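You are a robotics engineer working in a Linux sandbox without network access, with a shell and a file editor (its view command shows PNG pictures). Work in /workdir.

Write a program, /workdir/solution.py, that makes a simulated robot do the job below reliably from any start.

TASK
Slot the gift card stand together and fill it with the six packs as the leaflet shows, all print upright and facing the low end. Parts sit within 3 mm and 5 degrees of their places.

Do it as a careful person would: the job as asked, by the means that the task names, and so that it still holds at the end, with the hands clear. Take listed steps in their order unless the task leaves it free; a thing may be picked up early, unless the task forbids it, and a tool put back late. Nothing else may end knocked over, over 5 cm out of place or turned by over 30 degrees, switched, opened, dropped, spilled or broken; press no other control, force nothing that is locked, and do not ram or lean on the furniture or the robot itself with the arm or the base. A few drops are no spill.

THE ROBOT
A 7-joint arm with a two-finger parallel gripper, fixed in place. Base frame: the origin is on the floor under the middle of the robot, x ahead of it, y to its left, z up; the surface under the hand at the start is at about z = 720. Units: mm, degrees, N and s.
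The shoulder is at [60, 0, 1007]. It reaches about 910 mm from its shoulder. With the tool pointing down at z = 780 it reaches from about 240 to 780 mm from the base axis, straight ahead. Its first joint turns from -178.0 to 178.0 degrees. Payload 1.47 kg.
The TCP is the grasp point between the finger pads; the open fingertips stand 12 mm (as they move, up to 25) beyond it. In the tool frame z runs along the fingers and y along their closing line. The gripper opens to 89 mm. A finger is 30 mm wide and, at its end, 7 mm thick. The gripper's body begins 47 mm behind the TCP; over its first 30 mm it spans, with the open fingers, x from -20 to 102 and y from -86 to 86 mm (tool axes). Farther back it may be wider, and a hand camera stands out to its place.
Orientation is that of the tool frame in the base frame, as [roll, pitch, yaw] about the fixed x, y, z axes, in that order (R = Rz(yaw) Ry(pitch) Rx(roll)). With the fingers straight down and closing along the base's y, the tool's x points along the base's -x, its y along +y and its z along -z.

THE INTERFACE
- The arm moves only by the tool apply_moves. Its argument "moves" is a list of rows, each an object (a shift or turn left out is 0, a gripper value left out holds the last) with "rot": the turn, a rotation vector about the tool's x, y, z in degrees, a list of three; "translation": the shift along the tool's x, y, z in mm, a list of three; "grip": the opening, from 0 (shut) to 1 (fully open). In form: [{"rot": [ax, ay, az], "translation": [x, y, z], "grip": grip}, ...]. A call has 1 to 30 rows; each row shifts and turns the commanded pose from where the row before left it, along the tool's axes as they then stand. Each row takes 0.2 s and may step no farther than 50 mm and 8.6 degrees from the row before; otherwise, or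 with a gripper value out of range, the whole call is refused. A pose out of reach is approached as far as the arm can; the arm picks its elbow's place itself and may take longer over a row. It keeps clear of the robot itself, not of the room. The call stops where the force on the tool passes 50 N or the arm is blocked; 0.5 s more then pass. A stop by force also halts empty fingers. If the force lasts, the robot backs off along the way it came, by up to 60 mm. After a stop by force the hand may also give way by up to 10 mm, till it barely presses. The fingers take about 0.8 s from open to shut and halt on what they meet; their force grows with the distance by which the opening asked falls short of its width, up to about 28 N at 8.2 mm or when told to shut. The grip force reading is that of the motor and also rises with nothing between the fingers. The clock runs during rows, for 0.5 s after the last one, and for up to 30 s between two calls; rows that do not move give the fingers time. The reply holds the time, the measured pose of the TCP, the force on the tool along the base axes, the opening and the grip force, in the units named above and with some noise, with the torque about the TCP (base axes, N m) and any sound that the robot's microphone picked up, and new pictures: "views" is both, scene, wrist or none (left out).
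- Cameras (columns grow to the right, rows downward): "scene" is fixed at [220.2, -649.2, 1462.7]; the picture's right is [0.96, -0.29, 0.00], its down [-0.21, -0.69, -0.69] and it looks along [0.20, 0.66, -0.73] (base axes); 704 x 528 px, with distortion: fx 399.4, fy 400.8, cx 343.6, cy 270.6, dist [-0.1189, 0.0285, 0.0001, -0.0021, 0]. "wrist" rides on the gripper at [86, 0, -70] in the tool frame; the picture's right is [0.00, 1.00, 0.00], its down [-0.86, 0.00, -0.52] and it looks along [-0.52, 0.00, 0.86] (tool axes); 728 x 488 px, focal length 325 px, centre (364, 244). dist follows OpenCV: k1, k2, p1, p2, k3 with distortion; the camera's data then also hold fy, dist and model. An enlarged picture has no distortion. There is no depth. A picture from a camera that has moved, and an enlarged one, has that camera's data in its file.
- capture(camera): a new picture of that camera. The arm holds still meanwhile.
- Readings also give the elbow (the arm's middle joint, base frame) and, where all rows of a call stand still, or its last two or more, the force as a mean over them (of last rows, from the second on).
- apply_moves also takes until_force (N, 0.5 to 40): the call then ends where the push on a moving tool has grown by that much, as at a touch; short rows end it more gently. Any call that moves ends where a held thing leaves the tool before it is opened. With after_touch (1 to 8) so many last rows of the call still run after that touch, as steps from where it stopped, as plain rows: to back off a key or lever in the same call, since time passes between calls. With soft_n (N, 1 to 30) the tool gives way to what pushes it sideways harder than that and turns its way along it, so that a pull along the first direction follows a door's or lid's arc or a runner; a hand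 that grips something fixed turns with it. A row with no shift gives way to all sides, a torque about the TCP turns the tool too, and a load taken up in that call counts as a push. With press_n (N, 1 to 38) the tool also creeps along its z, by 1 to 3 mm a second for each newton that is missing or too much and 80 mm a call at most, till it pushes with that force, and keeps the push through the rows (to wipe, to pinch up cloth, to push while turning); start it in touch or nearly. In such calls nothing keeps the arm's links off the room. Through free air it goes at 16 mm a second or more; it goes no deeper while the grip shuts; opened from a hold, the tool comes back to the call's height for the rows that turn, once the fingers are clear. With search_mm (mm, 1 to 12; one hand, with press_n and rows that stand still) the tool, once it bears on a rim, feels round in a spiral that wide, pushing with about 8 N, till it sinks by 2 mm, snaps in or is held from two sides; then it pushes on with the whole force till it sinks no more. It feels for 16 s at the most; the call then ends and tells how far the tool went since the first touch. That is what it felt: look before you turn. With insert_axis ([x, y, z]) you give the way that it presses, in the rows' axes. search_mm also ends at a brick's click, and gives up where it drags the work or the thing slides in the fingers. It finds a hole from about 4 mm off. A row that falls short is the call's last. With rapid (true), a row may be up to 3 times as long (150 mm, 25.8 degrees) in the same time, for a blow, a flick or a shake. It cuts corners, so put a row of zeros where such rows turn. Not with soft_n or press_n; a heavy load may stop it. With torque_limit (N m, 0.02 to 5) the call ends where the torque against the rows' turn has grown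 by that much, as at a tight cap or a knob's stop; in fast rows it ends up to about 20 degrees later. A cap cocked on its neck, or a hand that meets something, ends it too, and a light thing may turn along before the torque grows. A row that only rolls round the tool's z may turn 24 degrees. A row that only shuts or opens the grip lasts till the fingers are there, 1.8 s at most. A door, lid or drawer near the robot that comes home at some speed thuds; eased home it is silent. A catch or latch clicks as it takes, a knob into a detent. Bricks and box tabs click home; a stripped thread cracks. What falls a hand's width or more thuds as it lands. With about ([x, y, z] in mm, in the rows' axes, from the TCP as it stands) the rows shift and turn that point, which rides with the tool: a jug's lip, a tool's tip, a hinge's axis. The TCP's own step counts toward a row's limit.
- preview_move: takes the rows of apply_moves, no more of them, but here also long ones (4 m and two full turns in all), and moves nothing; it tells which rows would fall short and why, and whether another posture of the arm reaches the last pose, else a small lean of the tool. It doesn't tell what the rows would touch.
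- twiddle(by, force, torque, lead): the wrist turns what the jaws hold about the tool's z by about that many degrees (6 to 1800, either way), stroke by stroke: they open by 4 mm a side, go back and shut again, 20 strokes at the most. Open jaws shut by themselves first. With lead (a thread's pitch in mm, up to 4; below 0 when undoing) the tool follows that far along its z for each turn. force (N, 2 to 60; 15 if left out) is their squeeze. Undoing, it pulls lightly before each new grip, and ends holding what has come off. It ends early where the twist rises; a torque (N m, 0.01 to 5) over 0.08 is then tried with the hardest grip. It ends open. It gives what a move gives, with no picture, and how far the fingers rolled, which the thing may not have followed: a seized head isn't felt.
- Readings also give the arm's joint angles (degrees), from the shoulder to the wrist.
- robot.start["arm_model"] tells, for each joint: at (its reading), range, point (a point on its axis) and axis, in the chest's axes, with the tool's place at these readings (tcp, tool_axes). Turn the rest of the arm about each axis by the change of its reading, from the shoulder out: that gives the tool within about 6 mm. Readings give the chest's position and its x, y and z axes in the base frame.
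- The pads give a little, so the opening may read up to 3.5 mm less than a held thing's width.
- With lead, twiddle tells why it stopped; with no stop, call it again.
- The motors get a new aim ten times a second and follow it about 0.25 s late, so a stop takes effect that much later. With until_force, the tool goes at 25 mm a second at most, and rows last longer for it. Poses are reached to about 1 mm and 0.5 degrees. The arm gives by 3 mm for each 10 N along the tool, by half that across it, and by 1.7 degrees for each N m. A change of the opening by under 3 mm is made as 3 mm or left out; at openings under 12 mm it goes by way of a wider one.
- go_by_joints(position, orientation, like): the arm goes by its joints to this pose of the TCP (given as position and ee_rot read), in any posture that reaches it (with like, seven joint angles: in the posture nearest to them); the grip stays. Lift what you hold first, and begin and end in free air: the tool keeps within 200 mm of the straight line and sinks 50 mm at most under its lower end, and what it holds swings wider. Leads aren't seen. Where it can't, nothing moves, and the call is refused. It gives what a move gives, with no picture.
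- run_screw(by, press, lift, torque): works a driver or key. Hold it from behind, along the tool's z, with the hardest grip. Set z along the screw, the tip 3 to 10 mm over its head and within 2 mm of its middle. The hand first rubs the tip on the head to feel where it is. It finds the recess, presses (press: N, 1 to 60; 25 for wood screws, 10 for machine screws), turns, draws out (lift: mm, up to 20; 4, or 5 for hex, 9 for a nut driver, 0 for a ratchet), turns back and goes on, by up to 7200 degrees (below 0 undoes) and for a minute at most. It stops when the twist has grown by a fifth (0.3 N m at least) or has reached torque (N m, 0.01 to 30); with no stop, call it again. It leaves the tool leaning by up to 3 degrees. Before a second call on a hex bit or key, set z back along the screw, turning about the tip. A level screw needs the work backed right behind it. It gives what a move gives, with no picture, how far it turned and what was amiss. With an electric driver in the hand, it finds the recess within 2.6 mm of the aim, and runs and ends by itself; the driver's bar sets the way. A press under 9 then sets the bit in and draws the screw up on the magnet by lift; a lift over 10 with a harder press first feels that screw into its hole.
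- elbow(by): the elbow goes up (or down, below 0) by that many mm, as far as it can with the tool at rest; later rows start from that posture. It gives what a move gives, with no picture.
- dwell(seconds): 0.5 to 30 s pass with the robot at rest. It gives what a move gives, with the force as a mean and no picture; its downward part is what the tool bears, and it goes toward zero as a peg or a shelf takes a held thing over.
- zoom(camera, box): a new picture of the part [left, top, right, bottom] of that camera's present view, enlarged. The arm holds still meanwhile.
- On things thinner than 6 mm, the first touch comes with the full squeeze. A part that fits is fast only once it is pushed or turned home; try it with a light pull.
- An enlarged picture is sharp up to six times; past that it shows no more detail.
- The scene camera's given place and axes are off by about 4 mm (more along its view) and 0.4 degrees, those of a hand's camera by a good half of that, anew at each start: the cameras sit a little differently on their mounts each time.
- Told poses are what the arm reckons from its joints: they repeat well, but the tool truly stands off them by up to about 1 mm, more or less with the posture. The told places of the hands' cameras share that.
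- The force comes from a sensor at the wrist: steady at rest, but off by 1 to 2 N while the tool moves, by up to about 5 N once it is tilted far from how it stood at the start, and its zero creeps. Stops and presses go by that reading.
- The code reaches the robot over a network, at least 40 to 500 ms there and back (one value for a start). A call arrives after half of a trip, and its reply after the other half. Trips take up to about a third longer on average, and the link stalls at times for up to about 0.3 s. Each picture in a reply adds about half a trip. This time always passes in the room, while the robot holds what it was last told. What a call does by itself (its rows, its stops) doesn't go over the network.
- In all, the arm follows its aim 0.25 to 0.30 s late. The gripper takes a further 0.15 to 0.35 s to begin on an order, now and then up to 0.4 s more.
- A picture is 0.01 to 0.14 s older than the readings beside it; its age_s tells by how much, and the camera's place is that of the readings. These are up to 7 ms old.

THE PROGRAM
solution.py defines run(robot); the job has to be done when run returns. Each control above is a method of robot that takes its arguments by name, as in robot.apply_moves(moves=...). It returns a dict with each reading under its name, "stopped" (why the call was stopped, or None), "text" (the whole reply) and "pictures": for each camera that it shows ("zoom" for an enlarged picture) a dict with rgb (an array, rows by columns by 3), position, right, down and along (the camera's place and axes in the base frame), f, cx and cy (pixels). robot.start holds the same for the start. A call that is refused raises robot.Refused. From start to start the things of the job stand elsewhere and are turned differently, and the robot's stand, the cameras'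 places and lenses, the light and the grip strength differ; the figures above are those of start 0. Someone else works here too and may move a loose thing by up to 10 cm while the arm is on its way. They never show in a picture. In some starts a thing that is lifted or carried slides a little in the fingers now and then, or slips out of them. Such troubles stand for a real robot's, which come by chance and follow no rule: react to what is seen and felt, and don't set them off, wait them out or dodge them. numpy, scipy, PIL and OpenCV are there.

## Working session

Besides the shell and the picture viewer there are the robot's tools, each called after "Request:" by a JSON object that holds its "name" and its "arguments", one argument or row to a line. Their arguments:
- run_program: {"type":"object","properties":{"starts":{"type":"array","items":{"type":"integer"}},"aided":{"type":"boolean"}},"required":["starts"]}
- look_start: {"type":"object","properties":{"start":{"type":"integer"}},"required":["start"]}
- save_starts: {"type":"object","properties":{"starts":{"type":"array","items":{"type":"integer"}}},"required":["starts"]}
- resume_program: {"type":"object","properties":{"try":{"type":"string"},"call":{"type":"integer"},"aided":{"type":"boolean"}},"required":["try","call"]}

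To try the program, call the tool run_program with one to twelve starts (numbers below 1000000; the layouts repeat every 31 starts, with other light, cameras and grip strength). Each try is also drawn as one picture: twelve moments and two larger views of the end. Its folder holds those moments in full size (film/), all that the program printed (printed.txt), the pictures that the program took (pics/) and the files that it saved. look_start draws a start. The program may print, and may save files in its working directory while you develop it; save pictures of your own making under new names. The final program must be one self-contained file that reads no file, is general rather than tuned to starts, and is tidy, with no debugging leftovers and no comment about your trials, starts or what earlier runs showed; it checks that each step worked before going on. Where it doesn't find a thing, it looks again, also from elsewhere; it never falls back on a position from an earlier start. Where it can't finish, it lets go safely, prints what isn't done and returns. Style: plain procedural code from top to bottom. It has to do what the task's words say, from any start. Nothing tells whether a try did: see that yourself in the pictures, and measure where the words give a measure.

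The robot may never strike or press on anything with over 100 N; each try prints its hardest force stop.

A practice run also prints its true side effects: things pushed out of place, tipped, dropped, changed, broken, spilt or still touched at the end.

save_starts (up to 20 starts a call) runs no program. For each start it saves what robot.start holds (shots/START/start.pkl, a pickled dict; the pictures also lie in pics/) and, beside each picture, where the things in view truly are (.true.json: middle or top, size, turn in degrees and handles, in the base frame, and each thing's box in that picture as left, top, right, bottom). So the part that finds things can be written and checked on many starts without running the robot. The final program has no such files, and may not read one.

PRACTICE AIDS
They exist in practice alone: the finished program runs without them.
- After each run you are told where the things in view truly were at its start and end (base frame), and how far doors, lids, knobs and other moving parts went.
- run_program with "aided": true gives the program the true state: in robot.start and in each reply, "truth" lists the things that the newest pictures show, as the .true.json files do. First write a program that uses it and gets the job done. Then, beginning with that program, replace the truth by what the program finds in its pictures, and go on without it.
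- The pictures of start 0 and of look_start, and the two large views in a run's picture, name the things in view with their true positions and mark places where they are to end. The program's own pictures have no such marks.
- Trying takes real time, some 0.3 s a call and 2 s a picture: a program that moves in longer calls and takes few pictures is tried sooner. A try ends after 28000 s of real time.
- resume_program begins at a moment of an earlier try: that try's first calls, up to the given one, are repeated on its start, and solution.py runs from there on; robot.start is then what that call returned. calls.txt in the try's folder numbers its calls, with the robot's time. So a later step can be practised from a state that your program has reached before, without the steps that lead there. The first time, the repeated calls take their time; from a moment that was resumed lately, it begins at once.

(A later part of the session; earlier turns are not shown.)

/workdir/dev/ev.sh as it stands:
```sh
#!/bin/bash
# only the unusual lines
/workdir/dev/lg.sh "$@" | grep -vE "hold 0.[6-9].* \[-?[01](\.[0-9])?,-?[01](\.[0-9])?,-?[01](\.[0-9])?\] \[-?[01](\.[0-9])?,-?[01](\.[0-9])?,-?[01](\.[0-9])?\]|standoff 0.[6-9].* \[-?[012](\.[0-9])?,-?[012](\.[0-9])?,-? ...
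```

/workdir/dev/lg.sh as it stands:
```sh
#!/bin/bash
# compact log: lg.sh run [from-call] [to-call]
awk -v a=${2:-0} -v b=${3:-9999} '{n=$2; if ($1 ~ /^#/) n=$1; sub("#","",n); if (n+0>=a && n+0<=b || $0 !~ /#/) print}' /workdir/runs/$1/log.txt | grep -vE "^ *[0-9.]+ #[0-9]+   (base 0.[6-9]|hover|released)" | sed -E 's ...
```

Request:
{"name": "run_program", "arguments": {
  "starts": [52,62,65,67,69,72,75,80,82,88],
  "aided": true
}}

```text
start 52: the program ran to its end; ended at 1118 s after 590 calls; force stops 0; side effects: none; picture: runs/027_start52/film.png
truly, at the start (base frame, mm): stepped side panel middle [548.0, 187.0, 789.0], turned -45.0 degrees; stepped side panel middle [581.0, 155.0, 789.0], turned -45.0 degrees; low front panel middle [613.0, 122.0, 747.0], turned -135.0 degrees; divider panel middle [646.0, 90.0, 761.0], turned -135.0 degrees; divider panel middle [678.0, 57.0, 761.0], turned -135.0 degrees; tall header panel middle [711.0, 25.0, 805.0], turned -135.0 degrees; gift card pack middle [324.0, 577.0, 771.0], turned -112.0 degrees; gift card pack middle [407.0, 464.0, 771.0], turned 31.0 degrees; gift card pack middle [134.0, 567.0, 729.0], turned 53.0 degrees; gift card pack middle [455.0, 539.0, 771.0], turned -79.0 degrees; gift card pack middle [307.0, 294.0, 771.0], turned -110.0 degrees; gift card pack middle [500.0, 472.0, 771.0], turned -82.0 degrees; stepped stand base middle [484.0, 307.0, 771.0], turned -45.0 degrees; card stand kit board middle [484.0, 307.0, 732.0], turned -45.0 degrees
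truly, at the end (base frame, mm): stepped side panel middle [432.0, 360.0, 797.0], turned -45.0 degrees; stepped side panel middle [536.0, 255.0, 797.0], turned -46.0 degrees; low front panel middle [456.0, 281.0, 763.0], turned -45.0 degrees; divider panel middle [474.0, 299.0, 777.0], turned -45.0 degrees; divider panel middle [493.0, 317.0, 805.0], turned -45.0 degrees; tall header panel middle [512.0, 334.0, 877.0], turned -45.0 degrees; gift card pack middle [437.0, 318.0, 787.0], turned -45.0 degrees; gift card pack middle [495.0, 262.0, 787.0], turned -45.0 degrees; gift card pack middle [456.0, 336.0, 815.0], turned -45.0 degrees; gift card pack middle [513.0, 280.0, 815.0], turned -45.0 degrees; gift card pack middle [474.0, 354.0, 843.0], turned -44.0 degrees; gift card pack middle [530.0, 298.0, 843.0], turned -45.0 degrees; stepped stand base middle [484.0, 308.0, 771.0], turned -45.0 degrees; card stand kit board middle [484.0, 308.0, 732.0], turned -45.0 degrees
The stand is built and filled.
real 1287 {'apply_moves': 807, 'go_by_joints': 169, 'zoom': 127}

start 62: the program ran to its end; ended at 1079 s after 573 calls; force stops 0; side effects: none; picture: runs/027_start62/film.png
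truly, at the start (base frame, mm): stepped side panel middle [470.0, -305.0, 789.0], turned -90.0 degrees; stepped side panel middle [470.0, -351.0, 789.0], turned -90.0 degrees; low front panel middle [470.0, -397.0, 747.0], turned 180.0 degrees; divider panel middle [470.0, -443.0, 761.0], turned 180.0 degrees; divider panel middle [470.0, -489.0, 761.0], turned 180.0 degrees; tall header panel middle [470.0, -535.0, 805.0], turned 180.0 degrees; gift card pack middle [659.0, -30.0, 771.0], turned 141.0 degrees; gift card pack middle [624.0, 38.0, 771.0], turned -131.0 degrees; gift card pack middle [410.0, 159.0, 771.0], turned -117.0 degrees; gift card pack middle [703.0, -162.0, 734.0], turned -134.0 degrees; gift card pack middle [390.0, 17.0, 771.0], turned 81.0 degrees; gift card pack middle [545.0, -1.0, 771.0], turned 82.0 degrees
truly, at the end (base frame, mm): stepped side panel middle [509.0, -101.0, 797.0], turned -90.0 degrees; stepped side panel middle [510.0, -249.0, 797.0], turned -90.0 degrees; low front panel middle [471.0, -174.0, 763.0], turned -90.0 degrees; divider panel middle [497.0, -174.0, 777.0], turned -90.0 degrees; divider panel middle [523.0, -174.0, 805.0], turned 90.0 degrees; tall header panel middle [548.0, -175.0, 877.0], turned -90.0 degrees; gift card pack middle [483.0, -135.0, 787.0], turned -90.0 degrees; gift card pack middle [485.0, -215.0, 787.0], turned -90.0 degrees; gift card pack middle [509.0, -137.0, 815.0], turned -90.0 degrees; gift card pack middle [509.0, -215.0, 815.0], turned -90.0 degrees; gift card pack middle [535.0, -135.0, 843.0], turned -90.0 degrees; gift card pack middle [535.0, -215.0, 843.0], turned -90.0 degrees; stepped stand base middle [510.0, -175.0, 771.0], turned -90.0 degrees; card stand kit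 board middle [510.0, -175.0, 732.0], turned -90.0 degrees
The stand is built and filled.
real 1126 {'apply_moves': 661, 'go_by_joints': 205, 'zoom': 116}

start 65: the program ran to its end; ended at 858 s after 478 calls; force stops 0; side effects: none; picture: runs/027_start65/film.png
truly, at the start (base frame, mm): stepped side panel middle [470.0, -205.0, 789.0], turned -90.0 degrees; stepped side panel middle [470.0, -251.0, 789.0], turned -90.0 degrees; low front panel middle [470.0, -297.0, 747.0], turned -180.0 degrees; divider panel middle [470.0, -343.0, 761.0], turned -180.0 degrees; divider panel middle [470.0, -389.0, 761.0], turned 180.0 degrees; tall header panel middle [470.0, -435.0, 805.0], turned -180.0 degrees; gift card pack middle [657.0, 156.0, 771.0], turned -28.0 degrees; gift card pack middle [659.0, 18.0, 771.0], turned -109.0 degrees; gift card pack middle [392.0, 59.0, 771.0], turned 41.0 degrees; gift card pack middle [571.0, 320.0, 762.0], turned 168.0 degrees; gift card pack middle [447.0, 215.0, 771.0], turned -99.0 degrees; gift card pack middle [552.0, 82.0, 771.0], turned 104.0 degrees; stepped stand base middle [510.0, -75.0, 771.0], turned -90.0 degrees; card stand kit board middle [510.0, -75.0, 732.0], turned -90.0 degrees
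truly, at the end (base frame, mm): stepped side panel middle [510.0, 0.0, 797.0], turned -91.0 degrees; stepped side panel middle [507.0, -148.0, 797.0], turned -91.0 degrees; low front panel middle [470.0, -74.0, 763.0], turned -91.0 degrees; divider panel middle [496.0, -73.0, 777.0], turned -91.0 degrees; divider panel middle [522.0, -74.0, 805.0], turned -91.0 degrees; tall header panel middle [547.0, -74.0, 877.0], turned -91.0 degrees; gift card pack middle [484.0, -35.0, 787.0], turned -91.0 degrees; gift card pack middle [482.0, -115.0, 787.0], turned -92.0 degrees; gift card pack middle [510.0, -35.0, 815.0], turned -91.0 degrees; gift card pack middle [508.0, -115.0, 815.0], turned -91.0 degrees; gift card pack middle [535.0, -35.0, 843.0], turned -91.0 degrees; gift card pack middle [534.0, -116.0, 843.0], turned -91.0 degrees; stepped stand base middle [509.0, -75.0, 771.0], turned -91.0 degrees; card stand kit board middle [510.0, -75.0, 732.0], turned -90.0 degrees
truly, parts that move: embossing roller carrier plate slides from 0 (shut) to 250 (open) mm: 0 at the start, 0 to 0 on the way, 0 at the end
The stand is built and filled.
real 998 {'apply_moves': 624, 'go_by_joints': 151, 'zoom': 100}

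start 67: the program ran to its end; ended at 748 s after 439 calls; force stops 0; side effects: none; picture: runs/027_start67/film.png
truly, at the start (base frame, mm): stepped side panel middle [470.0, -155.0, 789.0], turned -90.0 degrees; stepped side panel middle [470.0, -201.0, 789.0], turned -90.0 degrees; low front panel middle [470.0, -247.0, 747.0], turned 180.0 degrees; divider panel middle [470.0, -293.0, 761.0], turned 180.0 degrees; divider panel middle [470.0, -339.0, 761.0], turned 180.0 degrees; tall header panel middle [470.0, -385.0, 805.0], turned 180.0 degrees; gift card pack middle [616.0, 47.0, 771.0], turned -27.0 degrees; gift card pack middle [598.0, 266.0, 771.0], turned -174.0 degrees; gift card pack middle [398.0, 187.0, 771.0], turned -146.0 degrees; gift card pack middle [678.0, 171.0, 762.0], turned 79.0 degrees; gift card pack middle [405.0, 298.0, 771.0], turned -148.0 degrees; gift card pack middle [576.0, 153.0, 771.0], turned -40.0 degrees; stepped stand base middle [510.0, -25.0, 771.0], turned -90.0 degrees; card stand kit board middle [510.0, -25.0, 732.0], turned -90.0 degrees
truly, at the end (base frame, mm): stepped side panel middle [510.0, 49.0, 797.0], turned -90.0 degrees; stepped side panel middle [510.0, -99.0, 797.0], turned -90.0 degrees; low front panel middle [471.0, -24.0, 763.0], turned -90.0 degrees; divider panel middle [497.0, -24.0, 777.0], turned -90.0 degrees; divider panel middle [523.0, -24.0, 805.0], turned -90.0 degrees; tall header panel middle [548.0, -24.0, 877.0], turned -90.0 degrees; gift card pack middle [484.0, 15.0, 787.0], turned -90.0 degrees; gift card pack middle [485.0, -65.0, 787.0], turned -90.0 degrees; gift card pack middle [509.0, 14.0, 815.0], turned -90.0 degrees; gift card pack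 middle [510.0, -65.0, 815.0], turned -90.0 degrees; gift card pack middle [536.0, 15.0, 843.0], turned -90.0 degrees; gift card pack middle [535.0, -65.0, 843.0], turned -90.0 degrees; stepped stand base middle [510.0, -25.0, 771.0], turned -90.0 degrees; card stand kit board middle [510.0, -25.0, 732.0], turned -90.0 degrees
The stand is built and filled.
real 856 {'apply_moves': 509, 'go_by_joints': 137, 'zoom': 81}

start 69: the program ran to its end; ended at 803 s after 466 calls; force stops 0; side effects: none; picture: runs/027_start69/film.png
truly, at the start (base frame, mm): stepped side panel middle [470.0, -205.0, 789.0], turned -90.0 degrees; stepped side panel middle [470.0, -251.0, 789.0], turned -90.0 degrees; low front panel middle [470.0, -297.0, 747.0], turned -180.0 degrees; divider panel middle [470.0, -343.0, 761.0], turned -180.0 degrees; divider panel middle [470.0, -389.0, 761.0], turned -180.0 degrees; tall header panel middle [470.0, -435.0, 805.0], turned -180.0 degrees; gift card pack middle [530.0, 212.0, 771.0], turned 116.0 degrees; gift card pack middle [622.0, 83.0, 771.0], turned 98.0 degrees; gift card pack middle [418.0, 250.0, 771.0], turned -177.0 degrees; gift card pack middle [639.0, -15.0, 771.0], turned 11.0 degrees; gift card pack middle [456.0, 71.0, 771.0], turned 41.0 degrees; gift card pack middle [720.0, 211.0, 729.0], turned 59.0 degrees
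truly, at the end (base frame, mm): stepped side panel middle [508.0, 4.0, 797.0], turned -90.0 degrees; stepped side panel middle [508.0, -144.0, 797.0], turned -90.0 degrees; low front panel middle [469.0, -72.0, 763.0], turned -90.0 degrees; divider panel middle [494.0, -71.0, 777.0], turned -90.0 degrees; divider panel middle [520.0, -70.0, 805.0], turned -90.0 degrees; tall header panel middle [546.0, -70.0, 877.0], turned -90.0 degrees; gift card pack middle [530.0, 212.0, 771.0], turned 116.0 degrees; gift card pack middle [418.0, 250.0, 771.0], turned -177.0 degrees; gift card pack middle [639.0, -15.0, 771.0], turned 11.0 degrees; gift card pack middle [456.0, 71.0, 771.0], turned 41.0 degrees; stepped stand base middle [507.0, -72.0, 771.0], turned -90.0 degrees; card stand kit board middle [510.0, -75.0, 732.0], turned -90.0 degrees
Not in place: left side, header, purple, teal, orange, green, red, blue
real 1083 {'apply_moves': 744, 'go_by_joints': 107, 'zoom': 105}

start 72: the program ran to its end; ended at 951 s after 517 calls; force stops 0; side effects: none; picture: runs/027_start72/film.png
truly, at the start (base frame, mm): stepped side panel middle [654.0, 152.0, 789.0], turned -45.0 degrees; stepped side panel middle [687.0, 119.0, 789.0], turned -45.0 degrees; low front panel middle [719.0, 87.0, 747.0], turned -135.0 degrees; divider panel middle [752.0, 54.0, 761.0], turned -135.0 degrees; divider panel middle [784.0, 22.0, 761.0], turned -135.0 degrees; tall header panel middle [817.0, -11.0, 805.0], turned -135.0 degrees; gift card pack middle [492.0, 391.0, 771.0], turned -128.0 degrees; gift card pack middle [615.0, 414.0, 771.0], turned -47.0 degrees; gift card pack middle [337.0, 349.0, 771.0], turned -122.0 degrees; gift card pack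 middle [420.0, 612.0, 771.0], turned -134.0 degrees; gift card pack middle [399.0, 336.0, 771.0], turned -143.0 degrees; gift card pack middle [542.0, 532.0, 771.0], turned 91.0 degrees; stepped stand base middle [590.0, 272.0, 771.0], turned -45.0 degrees; card stand kit board middle [590.0, 272.0, 732.0], turned -45.0 degrees
truly, at the end (base frame, mm): stepped side panel middle [538.0, 324.0, 797.0], turned -45.0 degrees; stepped side panel middle [642.0, 219.0, 797.0], turned -45.0 degrees; low front panel middle [562.0, 244.0, 763.0], turned -45.0 degrees; divider panel middle [581.0, 262.0, 777.0], turned 135.0 degrees; divider panel middle [599.0, 281.0, 805.0], turned 135.0 degrees; tall header panel middle [618.0, 300.0, 877.0], turned -45.0 degrees; gift card pack middle [543.0, 282.0, 787.0], turned -45.0 degrees; gift card pack middle [601.0, 225.0, 787.0], turned -45.0 degrees; gift card pack middle [561.0, 300.0, 815.0], turned -45.0 degrees; gift card pack middle [619.0, 243.0, 815.0], turned -45.0 degrees; gift card pack middle [580.0, 318.0, 843.0], turned -45.0 degrees; gift card pack middle [637.0, 262.0, 843.0], turned -45.0 degrees; stepped stand base middle [590.0, 272.0, 771.0], turned -45.0 degrees; card stand kit board middle [590.0, 272.0, 732.0], turned -45.0 degrees
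truly, parts that move: embossing roller carrier plate slides from 0 (shut) to 250 (open) mm: 0 at the start, 0 to 0 on the way, 0 at the end
The stand is built and filled.
real 1046 {'apply_moves': 632, 'go_by_joints': 177, 'zoom': 98}

start 75: the program ran to its end; ended at 965 s after 558 calls; force stops 0; side effects: none; picture: runs/027_start75/film.png
truly, at the start (base frame, mm): stepped side panel middle [470.0, -255.0, 789.0], turned -90.0 degrees; stepped side panel middle [470.0, -301.0, 789.0], turned -90.0 degrees; low front panel middle [470.0, -347.0, 747.0], turned 180.0 degrees; divider panel middle [470.0, -393.0, 761.0], turned 180.0 degrees; divider panel middle [470.0, -439.0, 761.0], turned 180.0 degrees; tall header panel middle [470.0, -485.0, 805.0], turned 180.0 degrees; gift card pack middle [714.0, 85.0, 762.0], turned -107.0 degrees; gift card pack middle [615.0, -145.0, 771.0], turned -137.0 degrees; gift card pack middle [453.0, 24.0, 771.0], turned -2.0 degrees; gift card pack middle [676.0, 258.0, 762.0], turned 123.0 degrees; gift card pack middle [374.0, 176.0, 771.0], turned -177.0 degrees; gift card pack middle [706.0, -20.0, 762.0], turned -95.0 degrees; stepped stand base middle [510.0, -125.0, 771.0], turned -90.0 degrees; card stand kit board middle [510.0, -125.0, 732.0], turned -90.0 degrees
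truly, at the end (base frame, mm): stepped side panel middle [509.0, -51.0, 797.0], turned -90.0 degrees; stepped side panel middle [509.0, -199.0, 797.0], turned -90.0 degrees; low front panel middle [471.0, -124.0, 763.0], turned -90.0 degrees; divider panel middle [497.0, -124.0, 777.0], turned -90.0 degrees; divider panel middle [523.0, -124.0, 805.0], turned -90.0 degrees; tall header panel middle [548.0, -125.0, 877.0], turned -90.0 degrees; gift card pack middle [483.0, -85.0, 787.0], turned -90.0 degrees; gift card pack middle [483.0, -165.0, 787.0], turned -90.0 degrees; gift card pack middle [510.0, -85.0, 815.0], turned -90.0 degrees; gift card pack middle [512.0, -166.0, 815.0], turned -90.0 degrees; gift card pack middle [536.0, -86.0, 843.0], turned -90.0 degrees; gift card pack middle [535.0, -165.0, 843.0], turned -90.0 degrees; stepped stand base middle [510.0, -125.0, 771.0], turned -90.0 degrees; card stand kit board middle [510.0, -125.0, 732.0], turned -90.0 degrees
truly, parts that move: embossing roller carrier plate slides from 0 (shut) to 250 (open) mm: 0 at the start, 0 to 0 on the way, 0 at the end
The stand is built and filled.
real 1013 {'apply_moves': 592, 'go_by_joints': 198, 'zoom': 94}

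start 80: the program ran to its end; ended at 985 s after 487 calls; force stops 0; side effects: none; picture: runs/027_start80/film.png
truly, at the start (base frame, mm): stepped side panel middle [513.0, 223.0, 789.0], turned -45.0 degrees; stepped side panel middle [545.0, 190.0, 789.0], turned -45.0 degrees; low front panel middle [578.0, 158.0, 747.0], turned -135.0 degrees; divider panel middle [610.0, 125.0, 761.0], turned -135.0 degrees; divider panel middle [643.0, 92.0, 761.0], turned -135.0 degrees; tall header panel middle [675.0, 60.0, 805.0], turned -135.0 degrees; gift card pack middle [429.0, 518.0, 771.0], turned 64.0 degrees; gift card pack middle [353.0, 481.0, 771.0], turned -126.0 degrees; gift card pack middle [269.0, 386.0, 771.0], turned -57.0 degrees; gift card pack middle [231.0, 725.0, 729.0], turned 84.0 degrees; gift card pack middle [335.0, 266.0, 771.0], turned 37.0 degrees; gift card pack middle [412.0, 674.0, 729.0], turned -64.0 degrees; stepped stand base middle [449.0, 343.0, 771.0], turned -45.0 degrees; card stand kit board middle [449.0, 343.0, 732.0], turned -45.0 degrees
truly, at the end (base frame, mm): stepped side panel middle [396.0, 396.0, 797.0], turned -45.0 degrees; stepped side panel middle [500.0, 291.0, 797.0], turned -45.0 degrees; low front panel middle [420.0, 316.0, 763.0], turned -45.0 degrees; divider panel middle [439.0, 334.0, 777.0], turned -45.0 degrees; divider panel middle [457.0, 353.0, 805.0], turned -45.0 degrees; tall header panel middle [475.0, 371.0, 877.0], turned -45.0 degrees; gift card pack middle [401.0, 352.0, 787.0], turned -45.0 degrees; gift card pack middle [459.0, 297.0, 787.0], turned -45.0 degrees; gift card pack middle [420.0, 370.0, 815.0], turned -45.0 degrees; gift card pack middle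 [477.0, 315.0, 815.0], turned -45.0 degrees; gift card pack middle [438.0, 390.0, 843.0], turned -45.0 degrees; gift card pack middle [496.0, 332.0, 843.0], turned -45.0 degrees; stepped stand base middle [449.0, 343.0, 771.0], turned -45.0 degrees; card stand kit board middle [449.0, 343.0, 732.0], turned -45.0 degrees
The stand is built and filled.
real 1046 {'apply_moves': 632, 'go_by_joints': 166, 'zoom': 106}

start 82: the program ran to its end; ended at 563 s after 307 calls; force stops 0; side effects: none; picture: runs/027_start82/film.png
truly, at the start (base frame, mm): stepped side panel middle [470.0, -305.0, 789.0], turned -90.0 degrees; stepped side panel middle [470.0, -351.0, 789.0], turned -90.0 degrees; low front panel middle [470.0, -397.0, 747.0], turned -180.0 degrees; divider panel middle [470.0, -443.0, 761.0], turned -180.0 degrees; divider panel middle [470.0, -489.0, 761.0], turned -180.0 degrees; tall header panel middle [470.0, -535.0, 805.0], turned -180.0 degrees; gift card pack middle [642.0, 27.0, 771.0], turned -158.0 degrees; gift card pack middle [704.0, 141.0, 729.0], turned -26.0 degrees; gift card pack middle [387.0, 48.0, 771.0], turned -174.0 degrees; gift card pack middle [624.0, -93.0, 771.0], turned 95.0 degrees; gift card pack middle [388.0, -87.0, 771.0], turned -112.0 degrees; gift card pack middle [647.0, 183.0, 771.0], turned -27.0 degrees; stepped stand base middle [510.0, -175.0, 771.0], turned -90.0 degrees; card stand kit board middle [510.0, -175.0, 732.0], turned -90.0 degrees
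truly, at the end (base frame, mm): stepped side panel middle [509.0, -101.0, 797.0], turned -90.0 degrees; stepped side panel middle [510.0, -250.0, 797.0], turned -90.0 degrees; low front panel middle [470.0, -397.0, 747.0], turned -180.0 degrees; divider panel middle [470.0, -443.0, 761.0], turned -180.0 degrees; divider panel middle [470.0, -489.0, 761.0], turned -180.0 degrees; tall header panel middle [471.0, -617.0, 735.0], turned -179.0 degrees; gift card pack middle [642.0, 27.0, 771.0], turned -158.0 degrees; gift card pack middle [704.0, 141.0, 729.0], turned -26.0 degrees; gift card pack middle [387.0, 48.0, 771.0], turned -174.0 degrees; gift card pack middle [624.0, -93.0, 771.0], turned 95.0 degrees; gift card pack middle [388.0, -87.0, 771.0], turned -112.0 degrees; gift card pack middle [647.0, 183.0, 771.0], turned -27.0 degrees; stepped stand base middle [510.0, -175.0, 771.0], turned -90.0 degrees; card stand kit board middle [510.0, -175.0, 732.0], turned -90.0 degrees
Not in place: header, back divider, front divider, front, purple, teal, orange, green, red, blue
real 742 {'apply_moves': 424, 'go_by_joints': 84, 'zoom': 107}

start 88: the program ran to its end; ended at 1015 s after 501 calls; force stops 0; side effects: none; picture: runs/027_start88/film.png
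truly, at the start (base frame, mm): stepped side panel middle [548.0, 258.0, 789.0], turned -45.0 degrees; stepped side panel middle [581.0, 225.0, 789.0], turned -45.0 degrees; low front panel middle [613.0, 193.0, 747.0], turned -135.0 degrees; divider panel middle [646.0, 160.0, 761.0], turned -135.0 degrees; divider panel middle [678.0, 128.0, 761.0], turned -135.0 degrees; tall header panel middle [711.0, 95.0, 805.0], turned -135.0 degrees; gift card pack middle [477.0, 520.0, 771.0], turned 140.0 degrees; gift card pack middle [217.0, 626.0, 771.0], turned -117.0 degrees; gift card pack middle [118.0, 612.0, 729.0], turned -154.0 degrees; gift card pack middle [433.0, 716.0, 762.0], turned 65.0 degrees; gift card pack middle [262.0, 448.0, 771.0], turned 45.0 degrees; gift card pack middle [352.0, 517.0, 771.0], turned 72.0 degrees; stepped stand base middle [484.0, 378.0, 771.0], turned -45.0 degrees; card stand kit board middle [484.0, 378.0, 732.0], turned -45.0 degrees
truly, at the end (base frame, mm): stepped side panel middle [432.0, 429.0, 797.0], turned -44.0 degrees; stepped side panel middle [537.0, 325.0, 797.0], turned -44.0 degrees; low front panel middle [457.0, 349.0, 763.0], turned -45.0 degrees; divider panel middle [475.0, 368.0, 777.0], turned -45.0 degrees; divider panel middle [493.0, 386.0, 805.0], turned -45.0 degrees; tall header panel middle [512.0, 405.0, 877.0], turned -45.0 degrees; gift card pack middle [437.0, 387.0, 787.0], turned -45.0 degrees; gift card pack middle [495.0, 332.0, 787.0], turned -45.0 degrees; gift card pack middle [456.0, 406.0, 815.0], turned -44.0 degrees; gift card pack middle [512.0, 349.0, 815.0], turned -45.0 degrees; gift card pack middle [474.0, 424.0, 843.0], turned -45.0 degrees; gift card pack middle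 [531.0, 368.0, 843.0], turned -45.0 degrees; stepped stand base middle [484.0, 378.0, 771.0], turned -45.0 degrees; card stand kit board middle [484.0, 378.0, 732.0], turned -45.0 degrees
The stand is built and filled.
real 1048 {'apply_moves': 634, 'go_by_joints': 179, 'zoom': 109}
```

```bash
cd /workdir; cp -r src src_027; cp solution.py /tmp/solution_027.py; W=150 dev/lg.sh 027_start82 95 310 | head -90
```

```text
 180.2 #95 hold 0.73 [0.5,0.2,0.7] [0.4,4.7,0]
 180.2 #95 hold 0.43 [-3.2,0.1,1.6] [0.3,0.4,-0.1]
 180.2 #95 hold 0.70 [0.5,0.2,0.7] [0.4,4.7,0]
 180.2 #95 hold 0.70 [0.4,0.2,0.8] [0.4,4.6,0]
 180.2 #95 above 8.77
 190.9 #99 hold 0.72 [0.3,0.3,0] [-0.2,-0.1,-0.1]
 #102 touch r10
 201.5 #102 down 0 e[-0.2,0.5,6.3] r[0.2,0,0.2] F[0.1,-0.2,-0.3] T[0,0.05,0] w4.0 STOP
 #103 apply_moves: the tool went since the first touch: [0.6,0.8,-6.6] | stopped in row 3: it sank and bears again,or is held from two sides; the comm
 204.6 #103 searched e[-0.3,1.2,0] r[-0.1,0.1,0.2] F[-0.7,-2.5,5.4] T[-0.05,0.1,0.01] w4.0 STOP
 204.6 #106 hold 0.73 [0.2,-0.5,0.3] [0.1,0,0.1]
 204.6 #106 above 0.54
 217.8 #112 placed left side 0.56 [0.1,-0.2,0.2] [0,0,0]
 217.8 #112 placed right side 0.61 [0.5,-0.4,0] [0,0.1,0.1]
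 217.8 #112 PART header w4 z[-0.26,0,-0.97] cam[1,0,-0.3] plumb15
 225.6 #116 standoff 0.80 [-0.1,-0.4,0] [-0.4,0,-0.2]
 233.4 #119 gripped 4.00 26.20
 242.4 #126 rim 112 136.02 [-2.73 -0.14 -1.03] 0.97
 242.4 #126 rim 126 147.27 [0.02 -1.44 -1.88] 0.93
 246.3 #130 rim 127 135.06 [-0.19 1.54 2.03] 0.94
 246.3 #130 rim 123 146.67 [0.17 -1.24 -1.91] 0.89
 246.3 #130 placed left side 0.56 [0.1,0,-0.3] [0,0,0.1]
 246.3 #130 placed right side 0.55 [0.4,-0.5,-0.1] [2.7,0.1,-0.2]
 255.5 #136 rim 119 143.60 [0.81 -0.04 -0.41] 0.93
 255.5 #136 rim 133 137.95 [0.07 0.09 0.14] 0.96
 #138 touch r7
 261.6 #138 set down e[0.2,0.1,16.1] r[0.1,0.1,-0.2] F[0.1,0.1,-0.5] T[0.02,0.14,0.06] w4.0 STOP
 #141 touch r7
 266.4 #141 set down e[1.4,0.8,16.6] r[0.1,0,0.2] F[0.3,-0.1,0.5] T[-0.02,0.08,0.01] w4.0 STOP
 #144 touch r7
 271.3 #144 set down e[-1,-0.4,16.9] r[0.1,0,0.2] F[0.6,-0.2,0.5] T[-0.01,0.09,0.02] w4.0 STOP
 #147 touch r7
 276.2 #147 set down e[2,-0.2,16.7] r[-0.3,-0.3,-0.3] F[0.3,0,0.5] T[0.04,0.04,0] w4.0 STOP
 #150 touch r7
 281.1 #150 set down e[-1.4,0,16.6] r[0.1,0.2,0.2] F[0.4,-0.1,0.5] T[-0.04,0.08,0.02] w4.0 STOP
 288.7 #157 rim 129 134.99 [-0.48 1.25 2.15] 0.96
 288.7 #157 rim 120 147.74 [-0.04 -1.38 -2.1] 0.94
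 292.5 #161 rim 134 137.90 [-0.1 0.95 1.97] 0.96
 292.5 #161 rim 125 147.15 [0.09 -1.25 -1.88] 0.92
 292.5 #161 placed left side 0.56 [0.2,0,-0.4] [-0.1,-0.1,0.1]
 292.5 #161 placed right side 0.55 [0.5,0.4,-0.2] [3.1,0,0.1]
 307.6 #169 RIM 5 [2.2 -4.57]
 318.4 #177 RIM 5 [1.6 -2.14]
 330.7 #186 RIM 6 [4.8 1.72]
 330.7 #189 rim 129 136.24 [0.07 1.08 1.13] 1.00
 330.7 #189 rim 126 142.32 [-0.07 -0.75 -1.06] 1.00
 330.7 #189 above 39.62
 336.7 #193 rim 132 138.29 [0.23 1.24 1.69] 0.87
 336.7 #193 rim 126 145.87 [0.09 -1.09 -1.71] 0.92
 336.7 #193 placed left side 0.55 [-0.2,0,-0.3] [0.1,-0.1,0.1]
 336.7 #193 placed right side 0.52 [-0.5,0.8,0.1] [9,0,-0.2]
 347.4 #199 rim 92 139.50 [0.74 0.59 0.51] 0.79
 347.4 #199 rim 124 138.72 [0.03 -0.27 -0.51] 0.85
 #201 touch r7
 353.5 #201 set down e[1,-0.1,17.2] r[0.2,-0.3,-0.1] F[0.7,-0.1,0.3] T[-0.02,0.08,0.02] w4.0 STOP
 #204 touch r7
 358.4 #204 set down e[1.1,0,16.9] r[0,-0.1,0] F[0.8,0.1,0.4] T[-0.01,0.08,0.02] w4.0 STOP
 #207 touch r7
 363.4 #207 set down e[-1,-0.1,16.8] r[0,-0.1,0] F[0.8,0,0.4] T[0.01,0.1,0.02] w4.0 STOP
 #210 touch r7
 368.2 #210 set down e[1.8,0.3,16.8] r[0,0,0.1] F[0.7,0.1,0.3] T[0.05,0.06,0.02] w4.0 STOP
 #213 touch r7
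 373.1 #213 set down e[-1.9,0,17] r[0,0,0.1] F[0.8,0.2,0.5] T[-0.02,0.07,0.02] w4.0 STOP
 374.4 #214 LOST header F[0.6,-0.1,-0.5] T[-0.04,0.1,0.02] w4.0 
 #215 touch r3
 432.7 #246 found header [0.2,0.2,0.14,0.14,0.26,0.29,0.54] [366.9,-39.2,2.8] [-73,72.1,-66.8]
 432.7 #246 print green [nan nan 0 0] 0 False
 432.7 #246 PART right side w4 z[0,0,-1] cam[-1,0,0] plumb9
 457.0 #250 standoff 0.77 [0.8,-0.3,0.1] [0.2,0,0.1]
 465.6 #253 gripped 4.00 26.10
 470.0 #258 hold 0.74 [-0.2,0.2,-0.1] [0.2,0,0.2]
 475.7 #262 hold 0.75 [0,0.2,-0.7] [-0.1,-0.1,0]
 484.5 #265 down 0 e[-0.2,-0.1,0.1] r[0.2,-0.2,-0.2] F[0.4,0,0.2] T[0.02,0.06,-0.01] w4.0 
 484.5 #268 hold 0.76 [-0.1,0,0.3] [0,0.1,0.1]
 484.5 #268 above 0.42
 497.9 #274 placed left side 0.58 [-0.2,-0.1,0] [0,-0.1,-0.1]
 497.9 #274 placed right side 0.62 [-0.1,0.4,-0.1] [-3.5,0,-0.1]
 506.0 #277 placed left side 0.62 [-0.5,-0.1,0.2] [0.2,0,0.2]
 506.0 #277 placed right side 0.60 [-0.3,0.1,0.2] [-3.5,0,-0.1]
 506.0 #277 PART right side w4 z[0,0,-1] cam[-1,0,0] plumb4
 519.0 #282 standoff 0.79 [0.5,-0.4,0.1] [0,0,0]
 527.3 #285 gripped 4.00 25.90
 531.8 #290 hold 0.74 [-0.3,0.3,-0.2] [0,0.1,0.2]
 537.3 #294 hold 0.71 [0.2,0.1,0.2] [0,-0.2,0]
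 546.3 #297 down 0 e[0.3,0.3,0.9] r[-0.1,-0.2,0.1] F[0.4,0.3,-0.6] T[0.09,0.06,0] w4.0 
 546.3 #300 hold 0.73 [0.1,0.1,-0.2] [0.2,0.2,0]
 546.3 #300 above 1.22
 559.5 #306 placed left side 0.59 [-0.2,-0.1,0] [0,0,-0.1]
 559.5 #306 placed right side 0.61 [-0.1,-0.4,-0.2] [-0.1,0,-0.1]
 559.5 #306 PART header None
```

```bash
cd /workdir; W=140 dev/ev.sh 027_start69 30 | head -110
```

```text
 61.5 #41 kit [0.64,0.64]
 61.5 #41 leaflet 0.64 [-274 269 -4] [-0.5 0 -13]
 61.5 #41 found purple 0.80 [-146.1,-53.6,42.2] [-0.2,0.3,-48.5]
 61.5 #41 found teal 0.81 [-285.1,211,-0.5] [87.4,-24.6,-24.1]
 61.5 #41 found orange 0.80 [-325.1,-91.3,42.2] [-0.1,0.1,-87.2]
 61.5 #41 found green 0.74 [-59.3,129.4,42.1] [0,0,-79.4]
 61.5 #41 found red 0.76 [-287,20.8,42] [0.2,0.2,25]
 61.5 #41 found blue 0.83 [-157.6,112.5,42.4] [-0.1,0.7,-172]
 61.5 #41 print purple [0 0 1 nan] 2 True
 61.5 #41 print teal [nan nan 0 0] 0 False
 61.5 #41 print orange [nan nan 0 0] 0 False
 61.5 #41 print green [0 0 nan nan] 2 False
 61.5 #41 print red [0 0 nan nan] 2 False
 61.5 #41 print blue [nan nan 0 0] 0 False
 61.5 #41 PART left side w4 plumb0
 117.5 #62 down 0 e[-0.4,0,0.7] F[0.2,0.2,0.2] w4.0 
 131.1 #72 PART right side w4 plumb0
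 163.7 #92 down 0 e[0.2,0.5,0] F[0,0,0.2] w4.0 
 175.5 #101 PART header w4 plumb15
 198.4 #115 rim 114 116.01 [-1.27 1.41 1.31] 1.00
 198.4 #115 rim 117 130.30 [0.03 -1 -1.39] 0.98
 201.6 #119 rim 118 124.22 [-0.03 0.59 1.39] 1.00
 201.6 #119 rim 117 130.21 [0.06 -0.91 -1.4] 0.96
 222.9 #131 down 0 e[1.8,0.5,3.1] F[1.9,-0.5,4.7] w4.0 
 222.9 #134 rim 120 127.71 [-0.28 -1.96 0.08] 0.95
 222.9 #134 rim 114 124.81 [0.06 -0.28 -0.49] 0.98
 234.5 #140 PART back divider w4 plumb62
 262.6 #155 rise 0.79 63
 265.8 #158 rise 0.67 63
 278.2 #162 down 0 e[0.1,0.2,0.4] F[-0.5,0.4,0.7] w4.0 
 278.2 #164 rise 0.91 63
 290.6 #171 PART front divider w4 plumb62
 317.3 #187 rise 0.72 63
 321.0 #190 rise 1.34 63
 333.1 #194 down 0 e[0.3,-0.4,0.9] F[0,0.1,-0.1] w4.0 
 333.1 #196 rise 1.21 63
 345.8 #203 PART front w4 plumb62
 372.6 #219 rise -19.15 63
 375.8 #222 rise 0.54 63
 382.9 #225 down 0 e[-0.2,0.3,20.1] F[-0.1,0.3,1.1] w4.0 STOP
 388.4 #228 down 3 e[3.3,-0.5,9.4] F[-0.3,0,0.9] w4.0 STOP
 393.3 #231 down -3 e[-1.7,0.2,9.7] F[2.1,0.1,1] w4.0 STOP
 398.6 #234 down 6 e[7,0,9.4] F[-2.2,1,0.8] w4.0 STOP
 404.0 #237 down -6 e[-1,0.1,11.6] F[0,-0.1,0.1] w4.0 STOP
 409.6 #240 down 9 e[9.8,0,8.4] F[-0.3,0.3,0.9] w4.0 STOP
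 409.6 #242 rise 5.29 63
 409.6 #242 above 22.12
 413.7 #245 rise 1.98 63
 420.9 #248 down 0 e[-0.3,0.1,20.5] F[0.1,0,0.4] w4.0 STOP
 425.8 #251 down 3 e[3.2,0.2,19.3] F[0,0,0] w4.0 STOP
 430.6 #254 down -3 e[-3.3,-0.1,20.3] F[0,0,1.1] w4.0 STOP
 436.0 #257 down 6 e[6.6,0.2,17.6] F[0,-0.4,0.2] w4.0 STOP
 441.2 #260 down -6 e[-5.8,-0.1,19.9] F[-0.1,0.3,0.6] w4.0 STOP
 447.6 #263 down 9 e[9.4,0.3,8.6] F[1.2,0.2,0] w4.0 STOP
 447.6 #265 rise 10.46 63
 447.6 #265 above 33.00
 451.4 #268 rise 2.22 63
 458.6 #271 down 0 e[0.2,0.2,19.9] F[-0.8,0.4,0.1] w4.0 STOP
 463.5 #274 down 3 e[2.6,0.6,18.7] F[-0.1,0.6,0.2] w4.0 STOP
 468.3 #277 down -3 e[-2.8,-0.1,20] F[-0.1,0.5,0.3] w4.0 STOP
 473.6 #280 down 6 e[6.4,0.2,16.8] F[-0.5,0,-0.2] w4.0 STOP
 479.8 #283 down -6 e[-5.6,0,3.6] F[-0.3,0.6,-0.2] w4.0 STOP
 479.8 #285 rise 25.59 63
 479.8 #285 above 67.44
 482.7 #288 rise 8.06 63
 489.1 #291 down 0 e[0.4,1.2,38] F[-0.5,0,0.3] w4.0 STOP
 495.4 #294 down 3 e[3.7,0,20.9] F[0,-0.1,0.9] w4.0 STOP
 500.1 #297 down -3 e[-2.8,0.5,23] F[0.2,-0.5,1.1] w4.0 STOP
 505.5 #300 down 6 e[6.4,-0.4,20.4] F[0.2,-0.6,0.9] w4.0 STOP
 510.6 #303 down -6 e[-6,0.7,22.7] F[-0.4,-0.4,0.8] w4.0 STOP
 516.9 #306 down 9 e[9.4,-0.4,11.4] F[0.3,0,0.5] w4.0 STOP
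 516.9 #308 rise 5.22 63
 516.9 #308 above 24.96
 529.3 #314 rise 1.30 63
 534.0 #316 set down e[0.7,-0.1,11.2] F[0,-0.8,0.5] w4.0 STOP
 538.4 #319 set down e[0.6,-0.2,11] F[-0.4,-0.6,0.6] w4.0 STOP
 542.6 #322 set down e[-0.3,0.9,11] F[-0.5,-0.4,0.5] w4.0 STOP
 547.0 #325 set down e[1.7,-0.6,10.7] F[-0.5,-0.7,0.9] w4.0 STOP
 551.2 #328 set down e[-1.9,0.5,11.1] F[0.1,-0.5,0.6] w4.0 STOP
 560.0 #334 rise 2.25 63
 563.3 #337 rise 1.49 63
 570.3 #340 down 0 e[0.8,0.1,22.2] F[-0.1,-0.6,0.9] w4.0 STOP
 574.8 #343 down 3 e[3.5,0.8,21.5] F[-0.2,-0.1,0.6] w4.0 STOP
 579.7 #346 down -3 e[-3.3,-0.2,22.7] F[-0.6,-0.1,0.9] w4.0 STOP
 584.7 #349 down 6 e[6.5,0.1,20.9] F[-0.2,-0.5,1.1] w4.0 STOP
 589.8 #352 down -6 e[-6.3,0.2,22.8] F[0,-0.2,0.7] w4.0 STOP
 596.5 #355 down 9 e[8.5,0,10.7] F[0,-0.2,1.2] w4.0 STOP
 596.5 #357 rise 3.20 63
 596.5 #357 above 18.40
 600.6 #360 rise -0.55 63
 607.3 #363 down 0 e[0.1,0.7,22.4] F[-0.2,-0.6,0.9] w4.0 STOP
 611.9 #366 down 3 e[3.3,-0.1,22] F[-0.4,0.2,1.1] w4.0 STOP
 616.8 #369 down -3 e[-2.8,0,22.7] F[0.2,-0.2,0.6] w4.0 STOP
 622.8 #372 down 6 e[6.2,0,11.3] F[0.6,0,0.7] w4.0 STOP
 628.8 #375 down -6 e[-2.5,0.6,10.8] F[0.2,-0.6,0.9] w4.0 STOP
 634.3 #378 down 9 e[8,0.1,11] F[-2.4,0.8,1] w4.0 STOP
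 634.3 #380 rise -2.91 63
 634.3 #380 above 9.60
 638.9 #383 rise -0.18 63
 645.7 #386 down 0 e[1.1,0.3,20.7] F[-0.2,0.5,1.2] w4.0 STOP
 650.0 #389 down 3 e[3.3,0.5,20] F[0.2,-0.2,0.6] w4.0 STOP
 654.9 #392 down -3 e[-2.3,0.1,20.9] F[-0.3,0.7,0.6] w4.0 STOP
 661.1 #395 down 6 e[6.4,0.4,9.5] F[-0.2,0.7,0.8] w4.0 STOP
 666.6 #398 down -6 e[-6.1,0.3,9.1] F[0.3,-0.5,0.5] w4.0 STOP
 666.6 #400 rise -7.86 63
 666.6 #400 above 5.22
 677.6 #406 base 0.59 [2,-1.1,0] [0,0,-1.4]
 677.6 #406 placed left side 0.39 [1.9,1.6,-0.1] [-2.6,-0.1,-0.2]
 677.6 #406 placed right side 0.50 [0.8,0.1,0.1] [-5.4,0,0]
 677.6 #406 placed header 0.38 [0.1,-0.2,0.5] [0.1,-0.1,-0.1]
```

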